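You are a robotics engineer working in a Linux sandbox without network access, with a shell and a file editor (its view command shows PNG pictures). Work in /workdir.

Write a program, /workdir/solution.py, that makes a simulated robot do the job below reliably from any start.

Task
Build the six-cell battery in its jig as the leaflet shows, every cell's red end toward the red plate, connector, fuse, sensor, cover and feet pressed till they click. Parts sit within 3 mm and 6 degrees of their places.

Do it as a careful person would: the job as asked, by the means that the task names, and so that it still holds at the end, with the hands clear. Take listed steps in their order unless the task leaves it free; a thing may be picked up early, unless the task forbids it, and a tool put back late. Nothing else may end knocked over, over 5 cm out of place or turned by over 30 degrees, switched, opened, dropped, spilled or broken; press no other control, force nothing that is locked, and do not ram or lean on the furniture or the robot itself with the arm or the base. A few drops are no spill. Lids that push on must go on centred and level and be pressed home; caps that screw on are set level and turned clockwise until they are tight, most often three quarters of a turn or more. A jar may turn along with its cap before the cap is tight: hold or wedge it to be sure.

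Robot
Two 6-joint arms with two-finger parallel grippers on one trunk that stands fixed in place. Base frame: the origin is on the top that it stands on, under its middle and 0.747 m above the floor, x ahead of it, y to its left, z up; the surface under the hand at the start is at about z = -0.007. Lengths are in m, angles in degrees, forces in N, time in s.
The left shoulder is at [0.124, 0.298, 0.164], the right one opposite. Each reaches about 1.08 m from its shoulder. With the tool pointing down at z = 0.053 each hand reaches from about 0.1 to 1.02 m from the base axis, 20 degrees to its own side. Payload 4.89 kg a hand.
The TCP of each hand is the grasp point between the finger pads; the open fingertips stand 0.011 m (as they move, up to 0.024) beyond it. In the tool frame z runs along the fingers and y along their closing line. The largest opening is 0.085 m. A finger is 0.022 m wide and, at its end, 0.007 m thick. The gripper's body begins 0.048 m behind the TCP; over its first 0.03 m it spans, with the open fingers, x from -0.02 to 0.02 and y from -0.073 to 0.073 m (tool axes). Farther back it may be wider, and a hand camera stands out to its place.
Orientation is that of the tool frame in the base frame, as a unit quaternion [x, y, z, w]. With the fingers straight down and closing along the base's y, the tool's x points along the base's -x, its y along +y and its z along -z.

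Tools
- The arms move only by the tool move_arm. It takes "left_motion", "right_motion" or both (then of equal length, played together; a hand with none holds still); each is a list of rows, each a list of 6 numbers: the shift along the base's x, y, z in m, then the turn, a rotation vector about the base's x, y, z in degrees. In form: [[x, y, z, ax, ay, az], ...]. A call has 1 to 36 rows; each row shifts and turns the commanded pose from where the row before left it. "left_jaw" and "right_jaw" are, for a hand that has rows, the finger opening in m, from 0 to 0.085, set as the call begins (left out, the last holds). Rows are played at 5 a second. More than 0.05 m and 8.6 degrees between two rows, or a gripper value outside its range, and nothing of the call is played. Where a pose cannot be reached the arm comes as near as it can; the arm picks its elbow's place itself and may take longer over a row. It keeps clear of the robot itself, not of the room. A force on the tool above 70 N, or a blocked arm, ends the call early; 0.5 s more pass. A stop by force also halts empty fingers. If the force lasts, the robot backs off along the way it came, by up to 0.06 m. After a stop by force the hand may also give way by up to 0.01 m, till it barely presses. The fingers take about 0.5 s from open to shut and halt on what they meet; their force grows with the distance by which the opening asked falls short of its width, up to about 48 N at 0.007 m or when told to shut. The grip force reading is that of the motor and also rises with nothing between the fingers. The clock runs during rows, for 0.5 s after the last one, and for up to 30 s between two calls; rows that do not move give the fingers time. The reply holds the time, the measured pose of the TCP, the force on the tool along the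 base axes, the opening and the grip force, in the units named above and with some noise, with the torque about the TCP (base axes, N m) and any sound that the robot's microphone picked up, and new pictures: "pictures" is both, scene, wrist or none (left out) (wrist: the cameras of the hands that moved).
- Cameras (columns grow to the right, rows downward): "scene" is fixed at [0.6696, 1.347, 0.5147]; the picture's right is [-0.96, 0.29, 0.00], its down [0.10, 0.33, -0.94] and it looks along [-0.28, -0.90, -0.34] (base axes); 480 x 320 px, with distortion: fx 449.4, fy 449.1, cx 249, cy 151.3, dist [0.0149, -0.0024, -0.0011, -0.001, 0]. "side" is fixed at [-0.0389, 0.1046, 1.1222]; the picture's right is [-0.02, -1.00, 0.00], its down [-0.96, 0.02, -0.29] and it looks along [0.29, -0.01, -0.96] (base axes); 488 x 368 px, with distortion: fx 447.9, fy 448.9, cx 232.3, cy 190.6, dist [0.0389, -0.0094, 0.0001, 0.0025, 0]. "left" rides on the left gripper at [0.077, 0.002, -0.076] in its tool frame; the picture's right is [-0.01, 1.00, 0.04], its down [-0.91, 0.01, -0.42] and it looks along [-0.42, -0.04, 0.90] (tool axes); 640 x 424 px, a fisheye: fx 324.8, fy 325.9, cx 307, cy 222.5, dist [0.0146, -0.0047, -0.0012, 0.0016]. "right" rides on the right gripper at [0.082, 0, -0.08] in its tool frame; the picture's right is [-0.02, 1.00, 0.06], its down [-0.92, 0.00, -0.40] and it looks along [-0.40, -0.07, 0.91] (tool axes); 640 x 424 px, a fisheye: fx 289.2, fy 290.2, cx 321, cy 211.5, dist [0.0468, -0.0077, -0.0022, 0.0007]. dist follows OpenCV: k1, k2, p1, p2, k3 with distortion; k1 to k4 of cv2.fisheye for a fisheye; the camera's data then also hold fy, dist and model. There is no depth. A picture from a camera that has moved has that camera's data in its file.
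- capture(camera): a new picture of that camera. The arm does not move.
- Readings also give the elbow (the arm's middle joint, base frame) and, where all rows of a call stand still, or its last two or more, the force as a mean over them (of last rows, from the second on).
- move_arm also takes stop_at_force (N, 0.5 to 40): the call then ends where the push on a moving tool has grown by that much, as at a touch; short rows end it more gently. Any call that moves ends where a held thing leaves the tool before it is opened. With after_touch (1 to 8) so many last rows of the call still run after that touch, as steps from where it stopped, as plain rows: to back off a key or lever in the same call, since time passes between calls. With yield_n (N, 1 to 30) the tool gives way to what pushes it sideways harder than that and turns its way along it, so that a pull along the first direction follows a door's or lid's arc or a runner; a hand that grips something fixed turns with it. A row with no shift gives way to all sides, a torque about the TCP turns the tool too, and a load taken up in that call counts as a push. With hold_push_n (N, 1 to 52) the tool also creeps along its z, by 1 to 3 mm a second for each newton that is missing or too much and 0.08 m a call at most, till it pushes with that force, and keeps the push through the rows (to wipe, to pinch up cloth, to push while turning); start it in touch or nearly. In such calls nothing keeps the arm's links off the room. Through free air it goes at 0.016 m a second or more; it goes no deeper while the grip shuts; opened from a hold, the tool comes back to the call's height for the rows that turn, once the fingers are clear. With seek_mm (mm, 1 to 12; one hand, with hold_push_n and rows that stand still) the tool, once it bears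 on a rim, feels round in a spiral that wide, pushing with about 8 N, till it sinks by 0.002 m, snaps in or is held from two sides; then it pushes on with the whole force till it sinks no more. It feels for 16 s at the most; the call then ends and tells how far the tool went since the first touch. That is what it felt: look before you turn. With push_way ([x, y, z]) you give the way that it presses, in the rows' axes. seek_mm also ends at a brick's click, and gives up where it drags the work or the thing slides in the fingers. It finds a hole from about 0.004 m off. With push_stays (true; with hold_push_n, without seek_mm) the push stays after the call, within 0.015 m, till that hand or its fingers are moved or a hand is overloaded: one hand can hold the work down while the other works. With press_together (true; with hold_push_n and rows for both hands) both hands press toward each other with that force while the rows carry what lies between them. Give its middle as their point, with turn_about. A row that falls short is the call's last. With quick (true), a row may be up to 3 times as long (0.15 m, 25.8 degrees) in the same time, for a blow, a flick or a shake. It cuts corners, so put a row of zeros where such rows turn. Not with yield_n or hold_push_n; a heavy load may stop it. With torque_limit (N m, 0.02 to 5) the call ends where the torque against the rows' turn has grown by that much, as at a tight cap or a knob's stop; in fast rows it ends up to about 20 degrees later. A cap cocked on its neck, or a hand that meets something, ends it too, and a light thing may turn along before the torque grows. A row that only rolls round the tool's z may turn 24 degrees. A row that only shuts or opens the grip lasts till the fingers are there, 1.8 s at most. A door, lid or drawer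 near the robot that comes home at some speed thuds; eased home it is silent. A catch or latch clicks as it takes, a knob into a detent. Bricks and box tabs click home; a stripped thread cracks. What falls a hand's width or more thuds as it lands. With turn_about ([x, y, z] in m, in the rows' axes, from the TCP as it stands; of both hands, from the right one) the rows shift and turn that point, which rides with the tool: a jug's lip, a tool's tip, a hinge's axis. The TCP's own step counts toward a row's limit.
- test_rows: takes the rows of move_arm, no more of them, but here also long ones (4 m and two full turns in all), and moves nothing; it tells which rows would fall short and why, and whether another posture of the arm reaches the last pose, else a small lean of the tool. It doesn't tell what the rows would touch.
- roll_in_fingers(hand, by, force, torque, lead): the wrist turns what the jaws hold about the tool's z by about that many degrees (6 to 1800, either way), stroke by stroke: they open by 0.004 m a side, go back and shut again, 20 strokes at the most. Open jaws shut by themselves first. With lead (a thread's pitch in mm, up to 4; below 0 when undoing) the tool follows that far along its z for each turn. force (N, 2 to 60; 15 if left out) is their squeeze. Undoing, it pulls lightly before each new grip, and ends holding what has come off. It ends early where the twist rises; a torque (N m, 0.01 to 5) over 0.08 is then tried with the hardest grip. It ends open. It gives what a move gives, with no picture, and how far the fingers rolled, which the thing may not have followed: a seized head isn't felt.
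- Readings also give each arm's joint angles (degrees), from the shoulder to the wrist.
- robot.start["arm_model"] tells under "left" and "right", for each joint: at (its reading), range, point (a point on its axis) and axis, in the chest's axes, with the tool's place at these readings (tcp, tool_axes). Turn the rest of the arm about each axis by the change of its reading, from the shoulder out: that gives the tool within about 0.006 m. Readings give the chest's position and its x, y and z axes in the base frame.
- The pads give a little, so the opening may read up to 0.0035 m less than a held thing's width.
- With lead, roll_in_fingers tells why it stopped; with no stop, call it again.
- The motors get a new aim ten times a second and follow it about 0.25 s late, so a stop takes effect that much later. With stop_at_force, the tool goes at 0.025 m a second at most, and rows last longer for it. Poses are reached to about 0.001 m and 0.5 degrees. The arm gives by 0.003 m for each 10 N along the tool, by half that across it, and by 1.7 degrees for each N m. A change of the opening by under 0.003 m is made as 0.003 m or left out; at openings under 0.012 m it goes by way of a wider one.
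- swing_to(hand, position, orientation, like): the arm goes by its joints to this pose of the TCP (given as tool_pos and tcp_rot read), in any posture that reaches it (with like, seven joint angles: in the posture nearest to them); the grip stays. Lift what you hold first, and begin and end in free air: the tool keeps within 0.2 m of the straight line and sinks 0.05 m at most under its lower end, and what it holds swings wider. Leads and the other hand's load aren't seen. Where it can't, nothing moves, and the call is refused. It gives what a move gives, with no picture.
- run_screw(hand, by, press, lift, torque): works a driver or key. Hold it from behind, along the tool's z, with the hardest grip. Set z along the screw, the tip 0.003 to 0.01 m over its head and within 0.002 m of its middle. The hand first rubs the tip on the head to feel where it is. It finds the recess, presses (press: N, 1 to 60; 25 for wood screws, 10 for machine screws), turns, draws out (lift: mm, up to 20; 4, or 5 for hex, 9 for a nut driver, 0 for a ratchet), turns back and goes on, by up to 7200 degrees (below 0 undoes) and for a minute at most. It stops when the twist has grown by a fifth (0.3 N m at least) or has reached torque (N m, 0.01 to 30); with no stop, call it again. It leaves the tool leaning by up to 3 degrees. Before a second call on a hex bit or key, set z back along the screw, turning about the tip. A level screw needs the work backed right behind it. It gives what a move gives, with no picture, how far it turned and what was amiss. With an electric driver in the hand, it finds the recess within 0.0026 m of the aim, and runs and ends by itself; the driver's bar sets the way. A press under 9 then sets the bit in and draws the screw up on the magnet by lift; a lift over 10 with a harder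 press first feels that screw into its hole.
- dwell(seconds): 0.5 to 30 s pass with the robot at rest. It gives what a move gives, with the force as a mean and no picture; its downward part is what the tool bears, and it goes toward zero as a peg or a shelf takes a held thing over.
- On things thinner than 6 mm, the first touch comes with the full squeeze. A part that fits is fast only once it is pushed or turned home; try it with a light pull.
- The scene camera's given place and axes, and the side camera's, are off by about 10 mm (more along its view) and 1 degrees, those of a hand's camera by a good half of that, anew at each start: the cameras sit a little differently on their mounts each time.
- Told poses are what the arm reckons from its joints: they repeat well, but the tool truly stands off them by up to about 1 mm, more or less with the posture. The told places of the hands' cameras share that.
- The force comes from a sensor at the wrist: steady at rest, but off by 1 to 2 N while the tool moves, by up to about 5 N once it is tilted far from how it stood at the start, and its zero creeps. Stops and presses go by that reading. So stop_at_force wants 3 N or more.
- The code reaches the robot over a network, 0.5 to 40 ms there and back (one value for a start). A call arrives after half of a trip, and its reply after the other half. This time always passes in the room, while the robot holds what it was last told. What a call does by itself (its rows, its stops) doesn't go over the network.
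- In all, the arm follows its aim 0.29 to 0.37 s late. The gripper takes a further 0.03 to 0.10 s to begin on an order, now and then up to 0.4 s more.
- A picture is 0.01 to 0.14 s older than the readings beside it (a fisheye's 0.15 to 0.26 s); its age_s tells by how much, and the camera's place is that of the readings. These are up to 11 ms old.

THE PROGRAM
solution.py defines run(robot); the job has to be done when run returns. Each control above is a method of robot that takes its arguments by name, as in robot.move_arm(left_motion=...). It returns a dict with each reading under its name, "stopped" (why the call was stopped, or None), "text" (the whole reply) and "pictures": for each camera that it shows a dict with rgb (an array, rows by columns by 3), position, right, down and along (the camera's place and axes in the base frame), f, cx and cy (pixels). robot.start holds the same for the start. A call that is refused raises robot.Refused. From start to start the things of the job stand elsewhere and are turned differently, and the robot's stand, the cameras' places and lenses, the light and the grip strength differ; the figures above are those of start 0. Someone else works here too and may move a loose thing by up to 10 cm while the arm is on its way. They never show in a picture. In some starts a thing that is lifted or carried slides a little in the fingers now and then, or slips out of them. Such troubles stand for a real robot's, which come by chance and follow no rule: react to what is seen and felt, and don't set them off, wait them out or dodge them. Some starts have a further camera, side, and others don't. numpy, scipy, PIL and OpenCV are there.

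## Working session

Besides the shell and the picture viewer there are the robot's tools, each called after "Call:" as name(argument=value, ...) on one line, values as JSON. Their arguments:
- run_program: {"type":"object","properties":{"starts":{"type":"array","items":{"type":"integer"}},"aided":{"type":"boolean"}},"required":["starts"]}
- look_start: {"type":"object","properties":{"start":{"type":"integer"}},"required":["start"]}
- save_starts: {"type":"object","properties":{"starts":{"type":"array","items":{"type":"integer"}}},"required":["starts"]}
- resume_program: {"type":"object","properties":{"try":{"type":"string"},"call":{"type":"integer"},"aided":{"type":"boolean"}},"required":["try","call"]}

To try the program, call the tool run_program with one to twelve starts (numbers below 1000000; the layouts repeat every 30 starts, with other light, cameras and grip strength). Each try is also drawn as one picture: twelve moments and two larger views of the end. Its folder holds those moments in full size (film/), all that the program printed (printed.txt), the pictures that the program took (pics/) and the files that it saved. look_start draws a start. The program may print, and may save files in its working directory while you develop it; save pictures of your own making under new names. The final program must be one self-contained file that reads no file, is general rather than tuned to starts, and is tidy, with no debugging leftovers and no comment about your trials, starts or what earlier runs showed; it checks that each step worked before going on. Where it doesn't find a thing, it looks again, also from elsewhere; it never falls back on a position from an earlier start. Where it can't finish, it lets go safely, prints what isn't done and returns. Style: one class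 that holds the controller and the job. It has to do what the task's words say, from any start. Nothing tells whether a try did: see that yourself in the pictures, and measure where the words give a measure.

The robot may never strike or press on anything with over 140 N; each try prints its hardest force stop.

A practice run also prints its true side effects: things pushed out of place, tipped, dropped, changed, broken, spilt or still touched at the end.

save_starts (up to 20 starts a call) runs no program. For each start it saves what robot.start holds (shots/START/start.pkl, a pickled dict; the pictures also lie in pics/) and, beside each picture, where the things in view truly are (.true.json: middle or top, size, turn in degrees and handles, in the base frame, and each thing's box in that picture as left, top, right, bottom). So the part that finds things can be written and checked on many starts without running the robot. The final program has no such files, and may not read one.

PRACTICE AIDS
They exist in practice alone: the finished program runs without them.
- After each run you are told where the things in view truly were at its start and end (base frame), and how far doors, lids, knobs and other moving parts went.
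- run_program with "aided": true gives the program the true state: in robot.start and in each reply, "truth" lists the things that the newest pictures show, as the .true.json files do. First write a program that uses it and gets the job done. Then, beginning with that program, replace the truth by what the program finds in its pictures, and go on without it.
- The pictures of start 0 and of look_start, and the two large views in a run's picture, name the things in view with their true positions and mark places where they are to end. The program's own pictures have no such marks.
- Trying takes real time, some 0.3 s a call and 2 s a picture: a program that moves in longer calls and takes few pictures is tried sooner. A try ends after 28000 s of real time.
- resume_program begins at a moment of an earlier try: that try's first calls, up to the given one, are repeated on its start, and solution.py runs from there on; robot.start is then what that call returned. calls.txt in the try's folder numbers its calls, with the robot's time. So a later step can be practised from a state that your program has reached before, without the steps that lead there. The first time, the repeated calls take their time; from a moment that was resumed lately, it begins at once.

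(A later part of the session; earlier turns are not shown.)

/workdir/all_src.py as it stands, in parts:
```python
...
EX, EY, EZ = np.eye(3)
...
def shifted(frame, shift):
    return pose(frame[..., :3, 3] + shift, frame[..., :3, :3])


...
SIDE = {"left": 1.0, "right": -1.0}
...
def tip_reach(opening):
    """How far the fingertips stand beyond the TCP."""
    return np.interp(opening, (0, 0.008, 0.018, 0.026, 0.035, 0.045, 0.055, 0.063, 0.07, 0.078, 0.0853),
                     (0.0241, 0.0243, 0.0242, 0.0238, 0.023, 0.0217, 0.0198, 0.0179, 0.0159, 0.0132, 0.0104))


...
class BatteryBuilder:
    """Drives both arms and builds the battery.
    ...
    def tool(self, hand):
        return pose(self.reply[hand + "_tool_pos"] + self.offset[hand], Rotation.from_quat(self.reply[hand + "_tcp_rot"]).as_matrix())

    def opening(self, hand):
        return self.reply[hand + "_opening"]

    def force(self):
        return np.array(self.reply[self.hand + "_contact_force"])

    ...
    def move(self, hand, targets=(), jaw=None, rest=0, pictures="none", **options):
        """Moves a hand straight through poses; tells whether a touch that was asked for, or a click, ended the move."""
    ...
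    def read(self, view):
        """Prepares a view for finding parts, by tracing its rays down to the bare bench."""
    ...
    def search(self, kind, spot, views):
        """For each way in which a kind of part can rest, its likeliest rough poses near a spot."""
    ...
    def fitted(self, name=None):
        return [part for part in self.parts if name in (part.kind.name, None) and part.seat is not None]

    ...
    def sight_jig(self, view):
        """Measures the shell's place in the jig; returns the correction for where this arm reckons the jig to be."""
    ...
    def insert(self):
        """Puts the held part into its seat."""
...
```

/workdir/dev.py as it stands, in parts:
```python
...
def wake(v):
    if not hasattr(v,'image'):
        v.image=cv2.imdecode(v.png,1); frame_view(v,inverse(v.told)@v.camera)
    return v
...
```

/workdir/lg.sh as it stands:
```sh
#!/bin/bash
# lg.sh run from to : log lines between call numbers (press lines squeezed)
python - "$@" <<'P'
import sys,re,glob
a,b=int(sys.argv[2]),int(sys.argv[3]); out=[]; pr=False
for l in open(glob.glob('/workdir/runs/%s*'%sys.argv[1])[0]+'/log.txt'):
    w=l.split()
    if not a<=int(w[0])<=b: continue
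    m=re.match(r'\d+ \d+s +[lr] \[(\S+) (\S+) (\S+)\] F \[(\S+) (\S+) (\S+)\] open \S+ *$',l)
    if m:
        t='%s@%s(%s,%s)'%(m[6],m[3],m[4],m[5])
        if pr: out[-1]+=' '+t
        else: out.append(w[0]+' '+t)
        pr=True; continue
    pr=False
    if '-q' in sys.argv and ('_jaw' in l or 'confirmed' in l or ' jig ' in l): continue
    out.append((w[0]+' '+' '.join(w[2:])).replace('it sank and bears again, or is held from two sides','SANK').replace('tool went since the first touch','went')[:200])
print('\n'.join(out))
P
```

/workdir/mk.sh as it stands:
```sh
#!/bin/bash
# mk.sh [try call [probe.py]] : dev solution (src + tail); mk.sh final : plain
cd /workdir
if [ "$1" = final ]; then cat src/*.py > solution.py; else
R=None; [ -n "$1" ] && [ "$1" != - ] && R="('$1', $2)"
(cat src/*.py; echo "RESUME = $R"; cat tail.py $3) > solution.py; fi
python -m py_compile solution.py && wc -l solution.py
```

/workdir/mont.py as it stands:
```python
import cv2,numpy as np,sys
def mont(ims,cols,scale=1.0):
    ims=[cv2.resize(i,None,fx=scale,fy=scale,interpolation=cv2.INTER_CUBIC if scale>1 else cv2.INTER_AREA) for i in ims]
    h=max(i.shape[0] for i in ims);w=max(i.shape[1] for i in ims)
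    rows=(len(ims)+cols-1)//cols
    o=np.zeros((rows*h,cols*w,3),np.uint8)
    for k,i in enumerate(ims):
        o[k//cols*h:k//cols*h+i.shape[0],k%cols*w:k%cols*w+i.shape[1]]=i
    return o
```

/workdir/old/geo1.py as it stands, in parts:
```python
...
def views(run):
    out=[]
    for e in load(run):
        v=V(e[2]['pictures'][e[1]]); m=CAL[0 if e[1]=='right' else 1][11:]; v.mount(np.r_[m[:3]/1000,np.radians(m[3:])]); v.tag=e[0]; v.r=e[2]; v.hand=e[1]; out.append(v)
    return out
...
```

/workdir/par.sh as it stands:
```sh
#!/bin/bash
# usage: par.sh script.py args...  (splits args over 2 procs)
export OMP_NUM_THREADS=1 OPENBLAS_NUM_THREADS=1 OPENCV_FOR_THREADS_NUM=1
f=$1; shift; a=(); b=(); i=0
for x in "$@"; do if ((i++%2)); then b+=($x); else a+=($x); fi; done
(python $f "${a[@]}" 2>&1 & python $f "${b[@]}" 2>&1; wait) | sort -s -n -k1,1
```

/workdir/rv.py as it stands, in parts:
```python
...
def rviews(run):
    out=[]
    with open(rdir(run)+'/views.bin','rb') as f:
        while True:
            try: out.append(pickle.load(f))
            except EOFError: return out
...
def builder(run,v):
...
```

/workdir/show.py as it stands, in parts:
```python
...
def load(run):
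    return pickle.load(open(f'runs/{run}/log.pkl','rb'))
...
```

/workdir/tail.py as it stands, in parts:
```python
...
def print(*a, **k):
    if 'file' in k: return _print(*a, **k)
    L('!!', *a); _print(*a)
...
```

View /workdir/v/x.png

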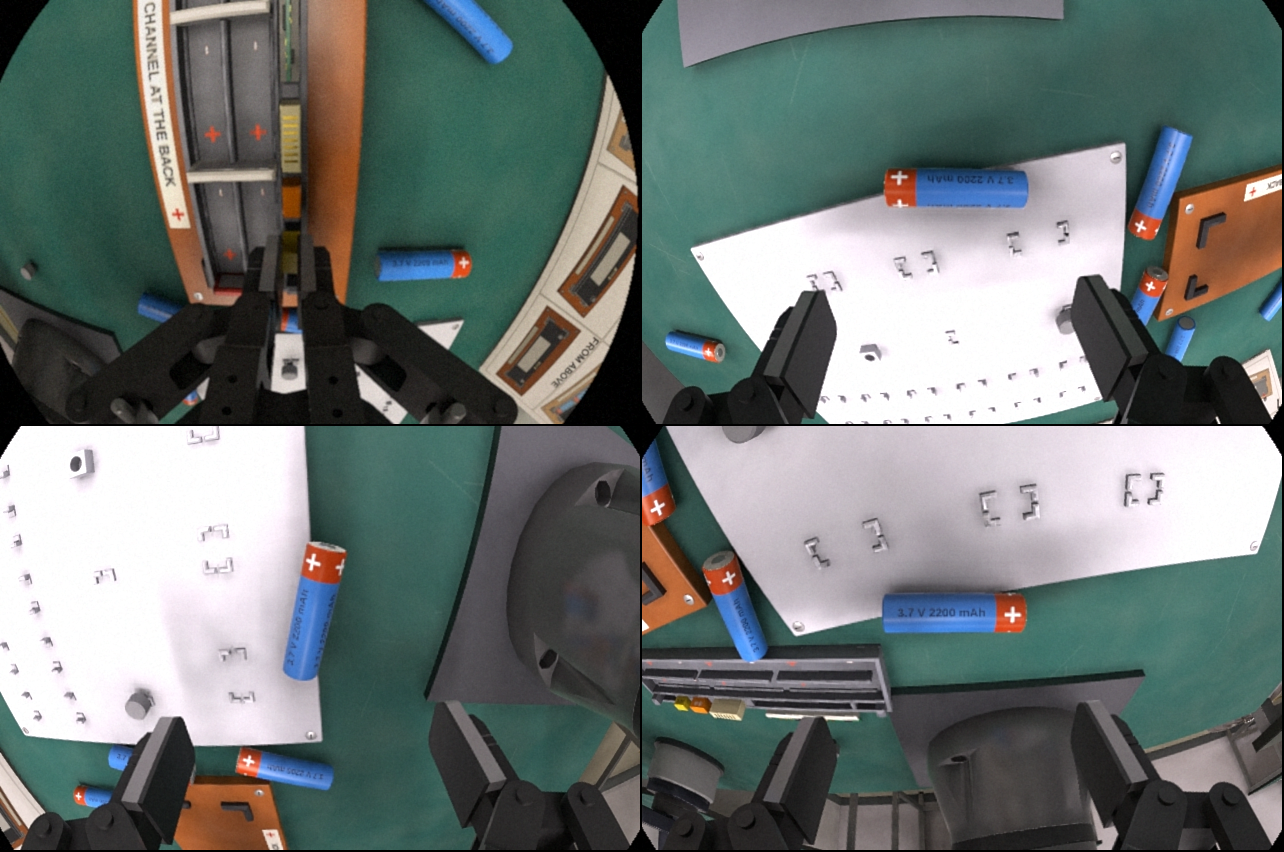

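```bash
cd /workdir && cat > t_rel.py <<'E'
import glob,re,numpy as np,collections,sys
sys.path.insert(0,'.')
from dev import tip_reach
D=collections.defaultdict(list)
for f in sorted(glob.glob('runs/%s*_*/log.txt'%(sys.argv[1] if len(sys.argv)>1 else '0[23]'))):
    t=open(f).read(); s=re.search(r'scale (\S+) level (\S+)',t)
    if not s: continue
    sc,lev=float(s[1]),float(s[2]); name=None; st=0
    for l in t.split('\n'):
        m=re.search(r'== (\w+)',l)
        if m: name=m[1]; st=0; F=0
        m=re.search(r' plan \w+ seat (\w+) w (\d+)/\d+ tilt \d+>(\d+)',l)
        if m: w,tilt=int(m[2]),int(m[3])
        m=re.search(r' jig \[\S+ \S+ (\S+) .*shell',l)
        if m and name: st=1; dz=float(m[1])
        m=re.search(r"F \[\S+ \S+ (\S+)\].*snap",l)
        if m: F=float(m[1])
        m=re.search(r't_jaw (\S+) \[\S+ \S+ (\S+)\] F \[(.*?)\] open (\S+)/',l)
        if m and st==1:
            st=2; D[name].append((float(m[4])-1000*float(m[1]),float(m[2])-dz-1000*tip_reach(float(m[1]))-(lev+10+10.85*sc),w,tilt,F,f[5:8]+f[14:17]))
for k,v in D.items():
    a=np.array([x[:2] for x in v]); print(k,len(v),'open-asked',np.percentile(a[:,0],[0,10,50,90,100]).round(1),'tip over wall',np.percentile(a[:,1],[0,5,25,50,90]).round(1))
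    if k in('sensor','fuse','connector','board'): print('   ',[tuple(np.round(x[:5],1).tolist())+x[5:] for x in sorted(v,key=lambda x:-x[0])[:4]],'\n   ',[tuple(np.round(x[:5],1).tolist())+x[5:] for x in sorted(v,key=lambda x:x[1])[:5]])
E
python t_rel.py; sed -n '/^def gripper_points/,/^def grasp_set/p' src/b_shape.py;  sed -n '/^def grasp_set/,$p' src/b_shape.py
```

```text
shell 51 open-asked [-0.4 -0.3  0.   0.7  0.8] tip over wall [-7.1 -6.6 -5.9 -5.3 -4.3]
minus 49 open-asked [-1.  -0.9  0.6  1.   1.1] tip over wall [0.3 0.6 1.1 1.4 3.2]
link 101 open-asked [-1.  -0.9  0.5  0.9  1.1] tip over wall [-0.4  0.1  0.5  0.8  2.4]
plus 50 open-asked [-1.  -0.9  0.6  1.   1.1] tip over wall [-0.   0.5  1.   1.3  2.4]
board 52 open-asked [-1.  -1.   0.8  1.   1.2] tip over wall [-11.2   0.5   1.4   2.    3.5]
    [(1.2, 1.5, 3.0, 0.0, 0.0, '030109'), (1.1, 3.0, 3.0, 0.0, 0.0, '029101'), (1.1, 1.7, 3.0, 0.0, 0.0, '030105'), (1.0, 4.3, 18.0, 45.0, 0.0, '02066/')] 
    [(1.0, -11.2, 19.0, 35.0, 0.0, '02064/'), (-0.8, -3.1, 3.0, 0.0, 0.0, '02063/'), (-0.9, -0.2, 17.0, 35.0, 0.0, '031116'), (-1.0, 1.1, 3.0, 0.0, 0.0, '030108'), (-1.0, 1.2, 18.0, 55.0, 0.0, '02172/')]
connector 50 open-asked [-0.7 -0.6 -0.3  0.2  0.8] tip over wall [1.7 3.3 4.6 5.5 7.1]
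    [(0.8, 8.0, 9.0, 0.0, 20.0, '024104'), (0.7, 6.4, 8.0, 0.0, 15.0, '031117'), (0.6, 4.7, 8.0, 0.0, 2.0, '030110'), (0.4, 5.5, 8.0, 0.0, 15.0, '02062/')] 
    [(-0.3, 1.7, 7.0, 0.0, 21.0, '024103'), (0.1, 2.0, 8.0, 0.0, 26.0, '031118'), (-0.2, 3.3, 7.0, 0.0, 18.0, '031116'), (-0.2, 3.4, 7.0, 0.0, 14.0, '02060/'), (-0.5, 3.5, 7.0, 0.0, 41.0, '02786/')]
fuse 50 open-asked [-0.7 -0.6 -0.3  0.2  0.7] tip over wall [-0.6  0.1  0.5  0.9  6.4]
    [(0.7, 1.7, 8.0, 0.0, 28.0, '031117'), (0.6, 0.8, 8.0, 0.0, 17.0, '030110'), (0.4, 1.0, 8.0, 0.0, 17.0, '02062/'), (0.2, 0.7, 8.0, 0.0, 25.0, '02171/')] 
    [(-0.6, -0.6, 8.0, 0.0, 10.0, '029101'), (0.2, -0.2, 8.0, 0.0, 0.0, '029100'), (-0.7, 0.1, 8.0, 0.0, 22.0, '02784/'), (-0.3, 0.1, 8.0, 0.0, 7.0, '031113'), (-0.3, 0.2, 8.0, 0.0, 19.0, '030105')]
sensor 50 open-asked [-0.7 -0.6 -0.3  0.4  0.8] tip over wall [-0.2  0.1  0.5  0.9  1.5]
    [(0.8, 0.9, 9.0, 0.0, 24.0, '024104'), (0.7, 0.6, 8.0, 0.0, 45.0, '027119'), (0.7, 1.2, 8.0, 0.0, 17.0, '031117'), (0.6, 1.6, 8.0, 0.0, 15.0, '030110')] 
    [(-0.3, -0.2, 8.0, 0.0, 27.0, '030105'), (-0.3, 0.0, 8.0, 0.0, 0.0, '031113'), (-0.3, 0.1, 8.0, 0.0, 36.0, '02785/'), (-0.5, 0.2, 7.0, 0.0, 42.0, '02786/'), (-0.2, 0.2, 8.0, 0.0, 16.0, '030108')]
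cell 350 open-asked [-0.5 -0.3  0.1  0.7  1.1] tip over wall [ 4.9 10.  11.  12.1 45.8]
cover 49 open-asked [-0.4 -0.3  0.   0.5  0.8] tip over wall [0.2 2.  6.  7.  9.1]
foot 98 open-asked [-0.6 -0.4 -0.1  0.3  0.9] tip over wall [11.6 12.7 14.  14.7 15.9]
def gripper_points(*openings):
    """Points, in the tool frame, on whatever of the gripper and its camera may meet the bench first."""
    points = [lattice((-38, 38), (-45, 45), -66, 20), lattice(88, (-18, 18), (-104, -80), 13)]
    for opening in openings:
        gap, tip = opening / 2 / MM, tip_reach(opening) / MM
        finger = np.vstack([lattice((-11, 11), (gap, gap + 7.5), tip, 4.5), lattice((-11, 11), (gap + 1, gap + 11), tip - 7, 8),
                            lattice((-11, 11), (gap + 1, gap + 12), tip - 18, 12), lattice((-15, 15), (gap + 2, gap + 22), tip - 38, 16),
                            lattice((-20, 20), 0.4 * gap + 57, tip - 62, 21)])
        points += [finger, finger * [1, -1, 1]]
    return np.vstack(points) * MM


def grasp_set(grips):
def grasp_set(grips):
    """Tool poses in a part's frame, with their widths and merits; a group shares one orientation."""
    found = []
    leans = [0, 180] + [side * lean for side in (1, -1) for lean in (15, 30, 37, 45, 60, 75, 90, 105, 120, 135, 150)]
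    for group, ((across, width, length, span, liking), flip, lean) in enumerate(itertools.product(grips, (0, 180), leans)):
        axes = across @ turn(EY, lean) @ turn(EZ, flip) @ DOWN
        face = lattice((-length, length), 0, span, 0.7 * MM) @ across.T
        sideways, _, depth = (face @ axes).T
        wanted = min(min(2 * length, PAD_WIDTH) * np.ptp(span) * 0.75, 130 * MM * MM)
        for offset in MM * np.array([0, -2, 2, -4, 4, -6, 6, -8, 8, -10, 10, -13, 13, -20, 20, -33, 33, -45, 45]):
            strip = np.abs(sideways - offset) < PAD_WIDTH / 2 - MM
            for bite in MM * np.r_[3, 4, 4.6, 5.3, 6:10, 10.5:17:1.5] if strip.any() and abs(offset) < 1.5 * np.abs(sideways).max() else ():
                tip = depth[strip].min() + bite
                touched = strip & (depth < tip)
                share = touched.mean() * 2 * length * np.ptp(span) / wanted
                if share > 0.15 and (bite > 0.0045 or lean % 90 == 0):
                    merit = (liking + min(share, 1) ** 0.5 - 20 * abs(sideways[touched].mean() - offset)
                             - 12 * np.linalg.norm(face[touched, :2].mean(0)))
                    found.append((pose(axes @ (offset, 0, tip - tip_reach(width)), axes), width, merit, group))
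    return Record(**dict(zip(("frames", "widths", "merits", "groups"), map(np.array, zip(*found)))))


def headroom(relief, tools, points):
    """For each tool pose, how far the lowest of its points stays above a height map."""
    points = placed(tools, points)
    return (points[..., 2] - under(relief, points)).min(-1)
```

```bash
cd /workdir && cp runs/031_start114/state_633.pkl runs/031_start114/state_685.pkl && cat > probes/stick.py <<'E'
def probe(B):
    B.hand='right'; B.aim={h:B.tool(h) for h in SIDE}; base=B.aim['right']
    def show(tag):
        B.move('right',rest=3,pictures='wrist')
        print(tag,(B.tool('right')-base)[:3,3]*1000,B.force(),B.reply['right_ft_torque'],B.opening('right'),[(t['centre'],t['tilt']) for t in _S.truth if 'shell' in t['name']])
    show('start')
    B.move('right',[shifted(base,.003*EZ)]); show('up3')
    B.move('right',[shifted(base,.02*EZ)]); show('up20')
    B.move('right',[shifted(base,.003*EZ)],stop_at_force=8); show('back3')
    for j in (.015,.018,.021):
        B.move('right',jaw=j,rest=2); show('open')
    B.move('right',[shifted(base,.03*EZ)]); show('up30')
    B.draw_up=B.find_leaflet=lambda:0
E
./mk.sh 031_start114 685 probes/stick.py
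```

```text
2243 solution.py
```

Call:
resume_program(try="031_start114", call=685, aided=true)

```text
start 114: the program ran to its end; ended at 909 s after 20 calls; force stops 0; side effects: none; picture: runs/032_start114/film.png
truly, at the start (base frame, m): battery shell middle [0.339, 0.244, 0.009], turned -82.0 degrees; minus plate middle [0.174, -0.154, 0.002], turned 30.0 degrees; link plate middle [0.092, 0.286, -0.004], turned 41.0 degrees; link plate middle [0.175, 0.156, 0.008], turned 48.0 degrees; plus plate middle [-0.003, 0.142, 0.002], turned -107.0 degrees; battery cell middle [0.241, -0.259, 0.003], turned -11.0 degrees; battery cell middle [0.367, -0.031, 0.003], turned 158.0 degrees; battery cell middle [0.237, -0.374, 0.009], turned -94.0 degrees; battery cell middle [0.4, -0.178, 0.003], turned 9.0 degrees; battery cell middle [0.338, -0.243, 0.003], turned 175.0 degrees; battery cell middle [0.373, -0.618, 0.003], turned 85.0 degrees; protection board middle [0.56, -0.387, 0.003], turned 180.0 degrees; battery connector middle [0.294, -0.333, 0.005], turned 39.0 degrees; thermal fuse middle [0.367, -0.538, 0.004], turned -158.0 degrees; heat sensor middle [0.213, -0.457, -0.002], turned -6.0 degrees; battery cover middle [0.238, 0.213, 0.006], turned 108.0 degrees
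truly, at the end (base frame, m): battery shell middle [0.278, -0.094, 0.013], turned -79.0 degrees; minus plate middle [0.252, 0.009, 0.015], turned -79.0 degrees; link plate middle [0.279, -0.13, 0.015], turned 101.0 degrees; link plate middle [0.265, -0.06, 0.015], turned -79.0 degrees; plus plate middle [0.292, -0.199, 0.015], turned 101.0 degrees; battery cell middle [0.241, -0.259, 0.003], turned -11.0 degrees; battery cell middle [0.367, -0.031, 0.003], turned 158.0 degrees; battery cell middle [0.237, -0.374, 0.009], turned -94.0 degrees; battery cell middle [0.4, -0.178, 0.003], turned 9.0 degrees; battery cell middle [0.338, -0.243, 0.003], turned 175.0 degrees; battery cell middle [0.373, -0.618, 0.003], turned 85.0 degrees; protection board middle [0.291, -0.047, 0.016], turned 101.0 degrees; battery connector middle [0.302, -0.107, 0.017], turned -79.0 degrees; thermal fuse middle [0.308, -0.137, 0.016], turned -79.0 degrees; heat sensor middle [0.312, -0.158, 0.015], turned -79.0 degrees; battery cover middle [0.238, 0.213, 0.006], turned 108.0 degrees
start [0.  0.  0.1] [ 0.2 -0.8  0.9] [0.19, 0.06, 0.0] 0.012 [([0.277, -0.094, 0.013], 0)]
up3 [-0.1 -0.2  2.6] [ 0.8 -0.7 -0.5] [0.07, 0.12, -0.01] 0.012 [([0.277, -0.094, 0.015], 1)]
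up20 [-0.2 -0.2 19.7] [ 1.1 -0.6 -0.7] [0.09, 0.19, -0.01] 0.0112 [([0.278, -0.094, 0.013], 0)]
back3 [-0.1 -0.1  3. ] [ 0.4 -0.7  0.2] [0.12, 0.1, 0.02] 0.0112 [([0.278, -0.094, 0.013], 0)]
open [-0.1 -0.1  3. ] [ 0.6 -0.6  0.1] [0.12, 0.13, 0.01] 0.0152 [([0.278, -0.094, 0.013], 0)]
open [-0.1 -0.1  3. ] [ 0.7 -0.6  0.2] [0.11, 0.13, 0.01] 0.0184 [([0.278, -0.094, 0.013], 0)]
open [-0.1 -0.1  3. ] [ 0.6 -0.9  0. ] [0.14, 0.12, 0.01] 0.0212 [([0.278, -0.094, 0.013], 0)]
up30 [ 0.1 -0.2 29.6] [ 0.8 -0.6 -0.4] [0.1, 0.15, -0.01] 0.0212 [([0.278, -0.094, 0.013], 0)]
```

```bash
cd /workdir; grep -A40 -m1 "can't go" runs/031_start138/log.txt | grep -c . ; n=$(grep "can't go" runs/031_start138/log.txt | head -1 | cut -d' ' -f1); m=$(grep "can't go" runs/031_start138/log.txt | tail -1 | cut -d' ' -f1); ./lg.sh 031_start138 $((n-15)) $((m+60)) -q | grep "plan\|test" | sed 's/test.*short by/   short/' | cut -c1-90; cat > t_sj.py <<'E'
"""support of the host's edges in sight_jig"""
from rv import *
import dev
out=[]; G=BatteryBuilder.sight_jig.__globals__; old=G['fit_edges']
def spy(*a,**k): r=old(*a,**k); spy.s=r[1]; return r
G['fit_edges']=spy
for d in sorted(glob.glob('runs/0[23]*_*/views.bin'))[int(sys.argv[1])::2]:
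    run=d.split('/')[1]
    if run[:3] in('025','026','032','020','021'): continue
    V=[v for v in rviews(run) if v.tag in('insert','press_in_place')]
    for v in V[:40]:
        B=builder(run,v)
        if not B.fitted('shell'): continue
        wake(v); B.sight_jig(v); out.append((run,v.n,B.load and B.load.part.kind.name,*spy.s))
pickle.dump(out,open('cases/sj%s.bin'%sys.argv[1],'wb'))
E
./par.sh t_sj.py 0 1; python - <<'E'
import pickle,numpy as np
D=sum((pickle.load(open('/workdir/cases/sj%d.bin'%k,'rb')) for k in (0,1)),[])
bad=[d for d in D if d[0]=='031_start114' and d[1]>700]; good=[d for d in D if d not in bad]
print(len(bad),np.percentile([d[4] for d in bad],[0,50,90,100]).round(2))
for n in {d[2] for d in good}:
    g=sorted([d for d in good if d[2]==n],key=lambda d:d[4]); print(n,len(g),np.percentile([d[4] for d in g],[0,5,50]).round(2),[(d[0],d[1]) for d in g[:2]])
E
```

```text
41
689 plan left seat 0 w 63/75 tilt 30>0 tip [-0 0.3 0.5] [329.9 14.5 16.5]
695    short 0.021 m and 0.0 degrees; no clear posture reaches the last pose from here; it
707 plan right seat 0 w 63/75 tilt 1>0 tip [0 0 0.7] [329.9 14.5 16.5]
759 plan right seat 1 w 63/75 tilt 38>7 tip [0 -1.2 1.7] [322.7 -54.2 16.5]
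767    short 0.02 m and 0.0 degrees; no clear posture reaches the last pose from here; it 
782 plan left seat None w 63/75 tilt 17>15 tip [-0 3.8 -1.1] [182.1 -84.6 3.9]
788    short 0.011 m and 0.0 degrees; no clear posture reaches the last pose from here)
800 plan right seat None w 63/75 tilt 38>37 tip [0 -1.2 1.7] [182.1 -84.6 3.9]
808    short 0.02 m and 0.0 degrees; no clear posture reaches the last pose from here; it 
826 plan left seat 1 w 63/75 tilt 38>7 tip [0 -1.2 1.7] [322.7 -54.2 16.5]
831    short 0.02 m and 0.0 degrees; no clear posture reaches the last pose from here; it 
843 plan right seat 1 w 63/75 tilt 37>7 tip [0 -1.2 1.7] [322.7 -54.2 16.5]
851    short 0.021 m and 0.0 degrees; no clear posture reaches the last pose from here; it
869 plan left seat None w 63/75 tilt 46>45 tip [0 -3.5 2.2] [182.1 -84.6 3.9]
874    short 0.018 m and 0.0 degrees; no clear posture reaches the last pose from here; it
886 plan right seat None w 63/75 tilt 38>37 tip [0 -2.1 0.5] [182.1 -84.6 3.9]
894    short 0.023 m and 0.0 degrees; no clear posture reaches the last pose from here; it
909 plan right seat 1 w 63/75 tilt 59>15 tip [-0 -0.4 4.4] [322.7 -54.2 16.5]
917    short 0.007 m and 0.0 degrees; no clear posture reaches the last pose from here; it
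935 plan right seat 1 w 63/75 tilt 59>15 tip [-0 -0.4 4.4] [322.7 -54.2 16.5]
943    short 0.007 m and 0.0 degrees; no clear posture reaches the last pose from here; it
961 plan left seat None w 18/30 tilt 24>30 tip [14.2 -0 -1.3] [182.1 -84.6 3.9]
989 plan left seat 1 w 63/75 tilt 1>0 tip [0 0 0.7] [322.7 -54.2 16.5]
31 [0.18 0.2  0.22 0.23]
sensor 38 [0.58 0.6  0.64] [('029_start96', 684), ('023_start79', 809)]
foot 74 [0.59 0.62 0.74] [('031_start113', 1076), ('030_start111', 1288)]
link plate 77 [0.59 0.67 0.75] [('027_start83', 216), ('031_start113', 214)]
cover 37 [0. 0. 0.] [('023_start68', 945), ('023_start77', 1104)]
connector 38 [0.58 0.64 0.68] [('029_start98', 548), ('029_start96', 529)]
minus plate 39 [0.63 0.69 0.79] [('024_start104', 195), ('024_start78', 204)]
board 38 [0.59 0.61 0.66] [('023_start68', 375), ('027_start83', 392)]
cell 222 [0.57 0.63 0.69] [('027_start86', 941), ('031_start138', 727)]
plus plate 38 [0.68 0.72 0.78] [('031_start113', 323), ('023_start76', 303)]
fuse 38 [0.61 0.64 0.68] [('029_start96', 611), ('024_start104', 602)]
```

```bash
cd /workdir && ls && wc -l src/*
```

```text
__pycache__
all_src.py
cal.pkl
cal0.npy
cal2.pkl
cal3.pkl
cases
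cs.py
dev.py
e1.py
ed.py
ev.py
fin.py
fl.py
good_runs.txt
jig0.npy
layouts.pkl
leaf
leaf.py
lf.sh
lg.sh
mk.sh
mkcases.py
mkinlay.py
mkload.py
mkplates.py
mkratio.py
mkref.py
mont.py
old
par.sh
pics
probes
rep.sh
runs
rv.py
sc.py
shell0.npy
shots
show.py
sl.py
solution.py
src
start0
sv.py
t1.py
t2.py
t3.py
t_bench.py
t_cand.py
t_clear.py
t_clear2.py
t_dg.py
t_ex.py
t_far.py
t_find.py
t_fp.py
t_inlay.py
t_kind.py
t_lb.py
t_lc.py
t_leaf.py
t_let.py
t_let2.py
t_let3.py
t_lf.py
t_lo.py
t_load.py
t_lv.py
t_m119.py
t_marg.py
t_mem.py
t_moves.py
t_plan.py
t_plates.py
t_proud.py
t_ratio.py
t_ref.py
t_rel.py
t_route.py
t_sj.py
t_sp.py
t_stack.py
t_start.py
t_stock.py
t_stress.py
t_sup.py
t_touch.py
tail.py
truth.py
v
vw.py
   239 src/a_kin.py
   178 src/b_shape.py
   154 src/c_parts.py
   286 src/d_vis.py
   281 src/e_robot.py
   216 src/f_bench.py
   249 src/g_find.py
   149 src/h_plan.py
   370 src/i_job.py
  2122 total
```

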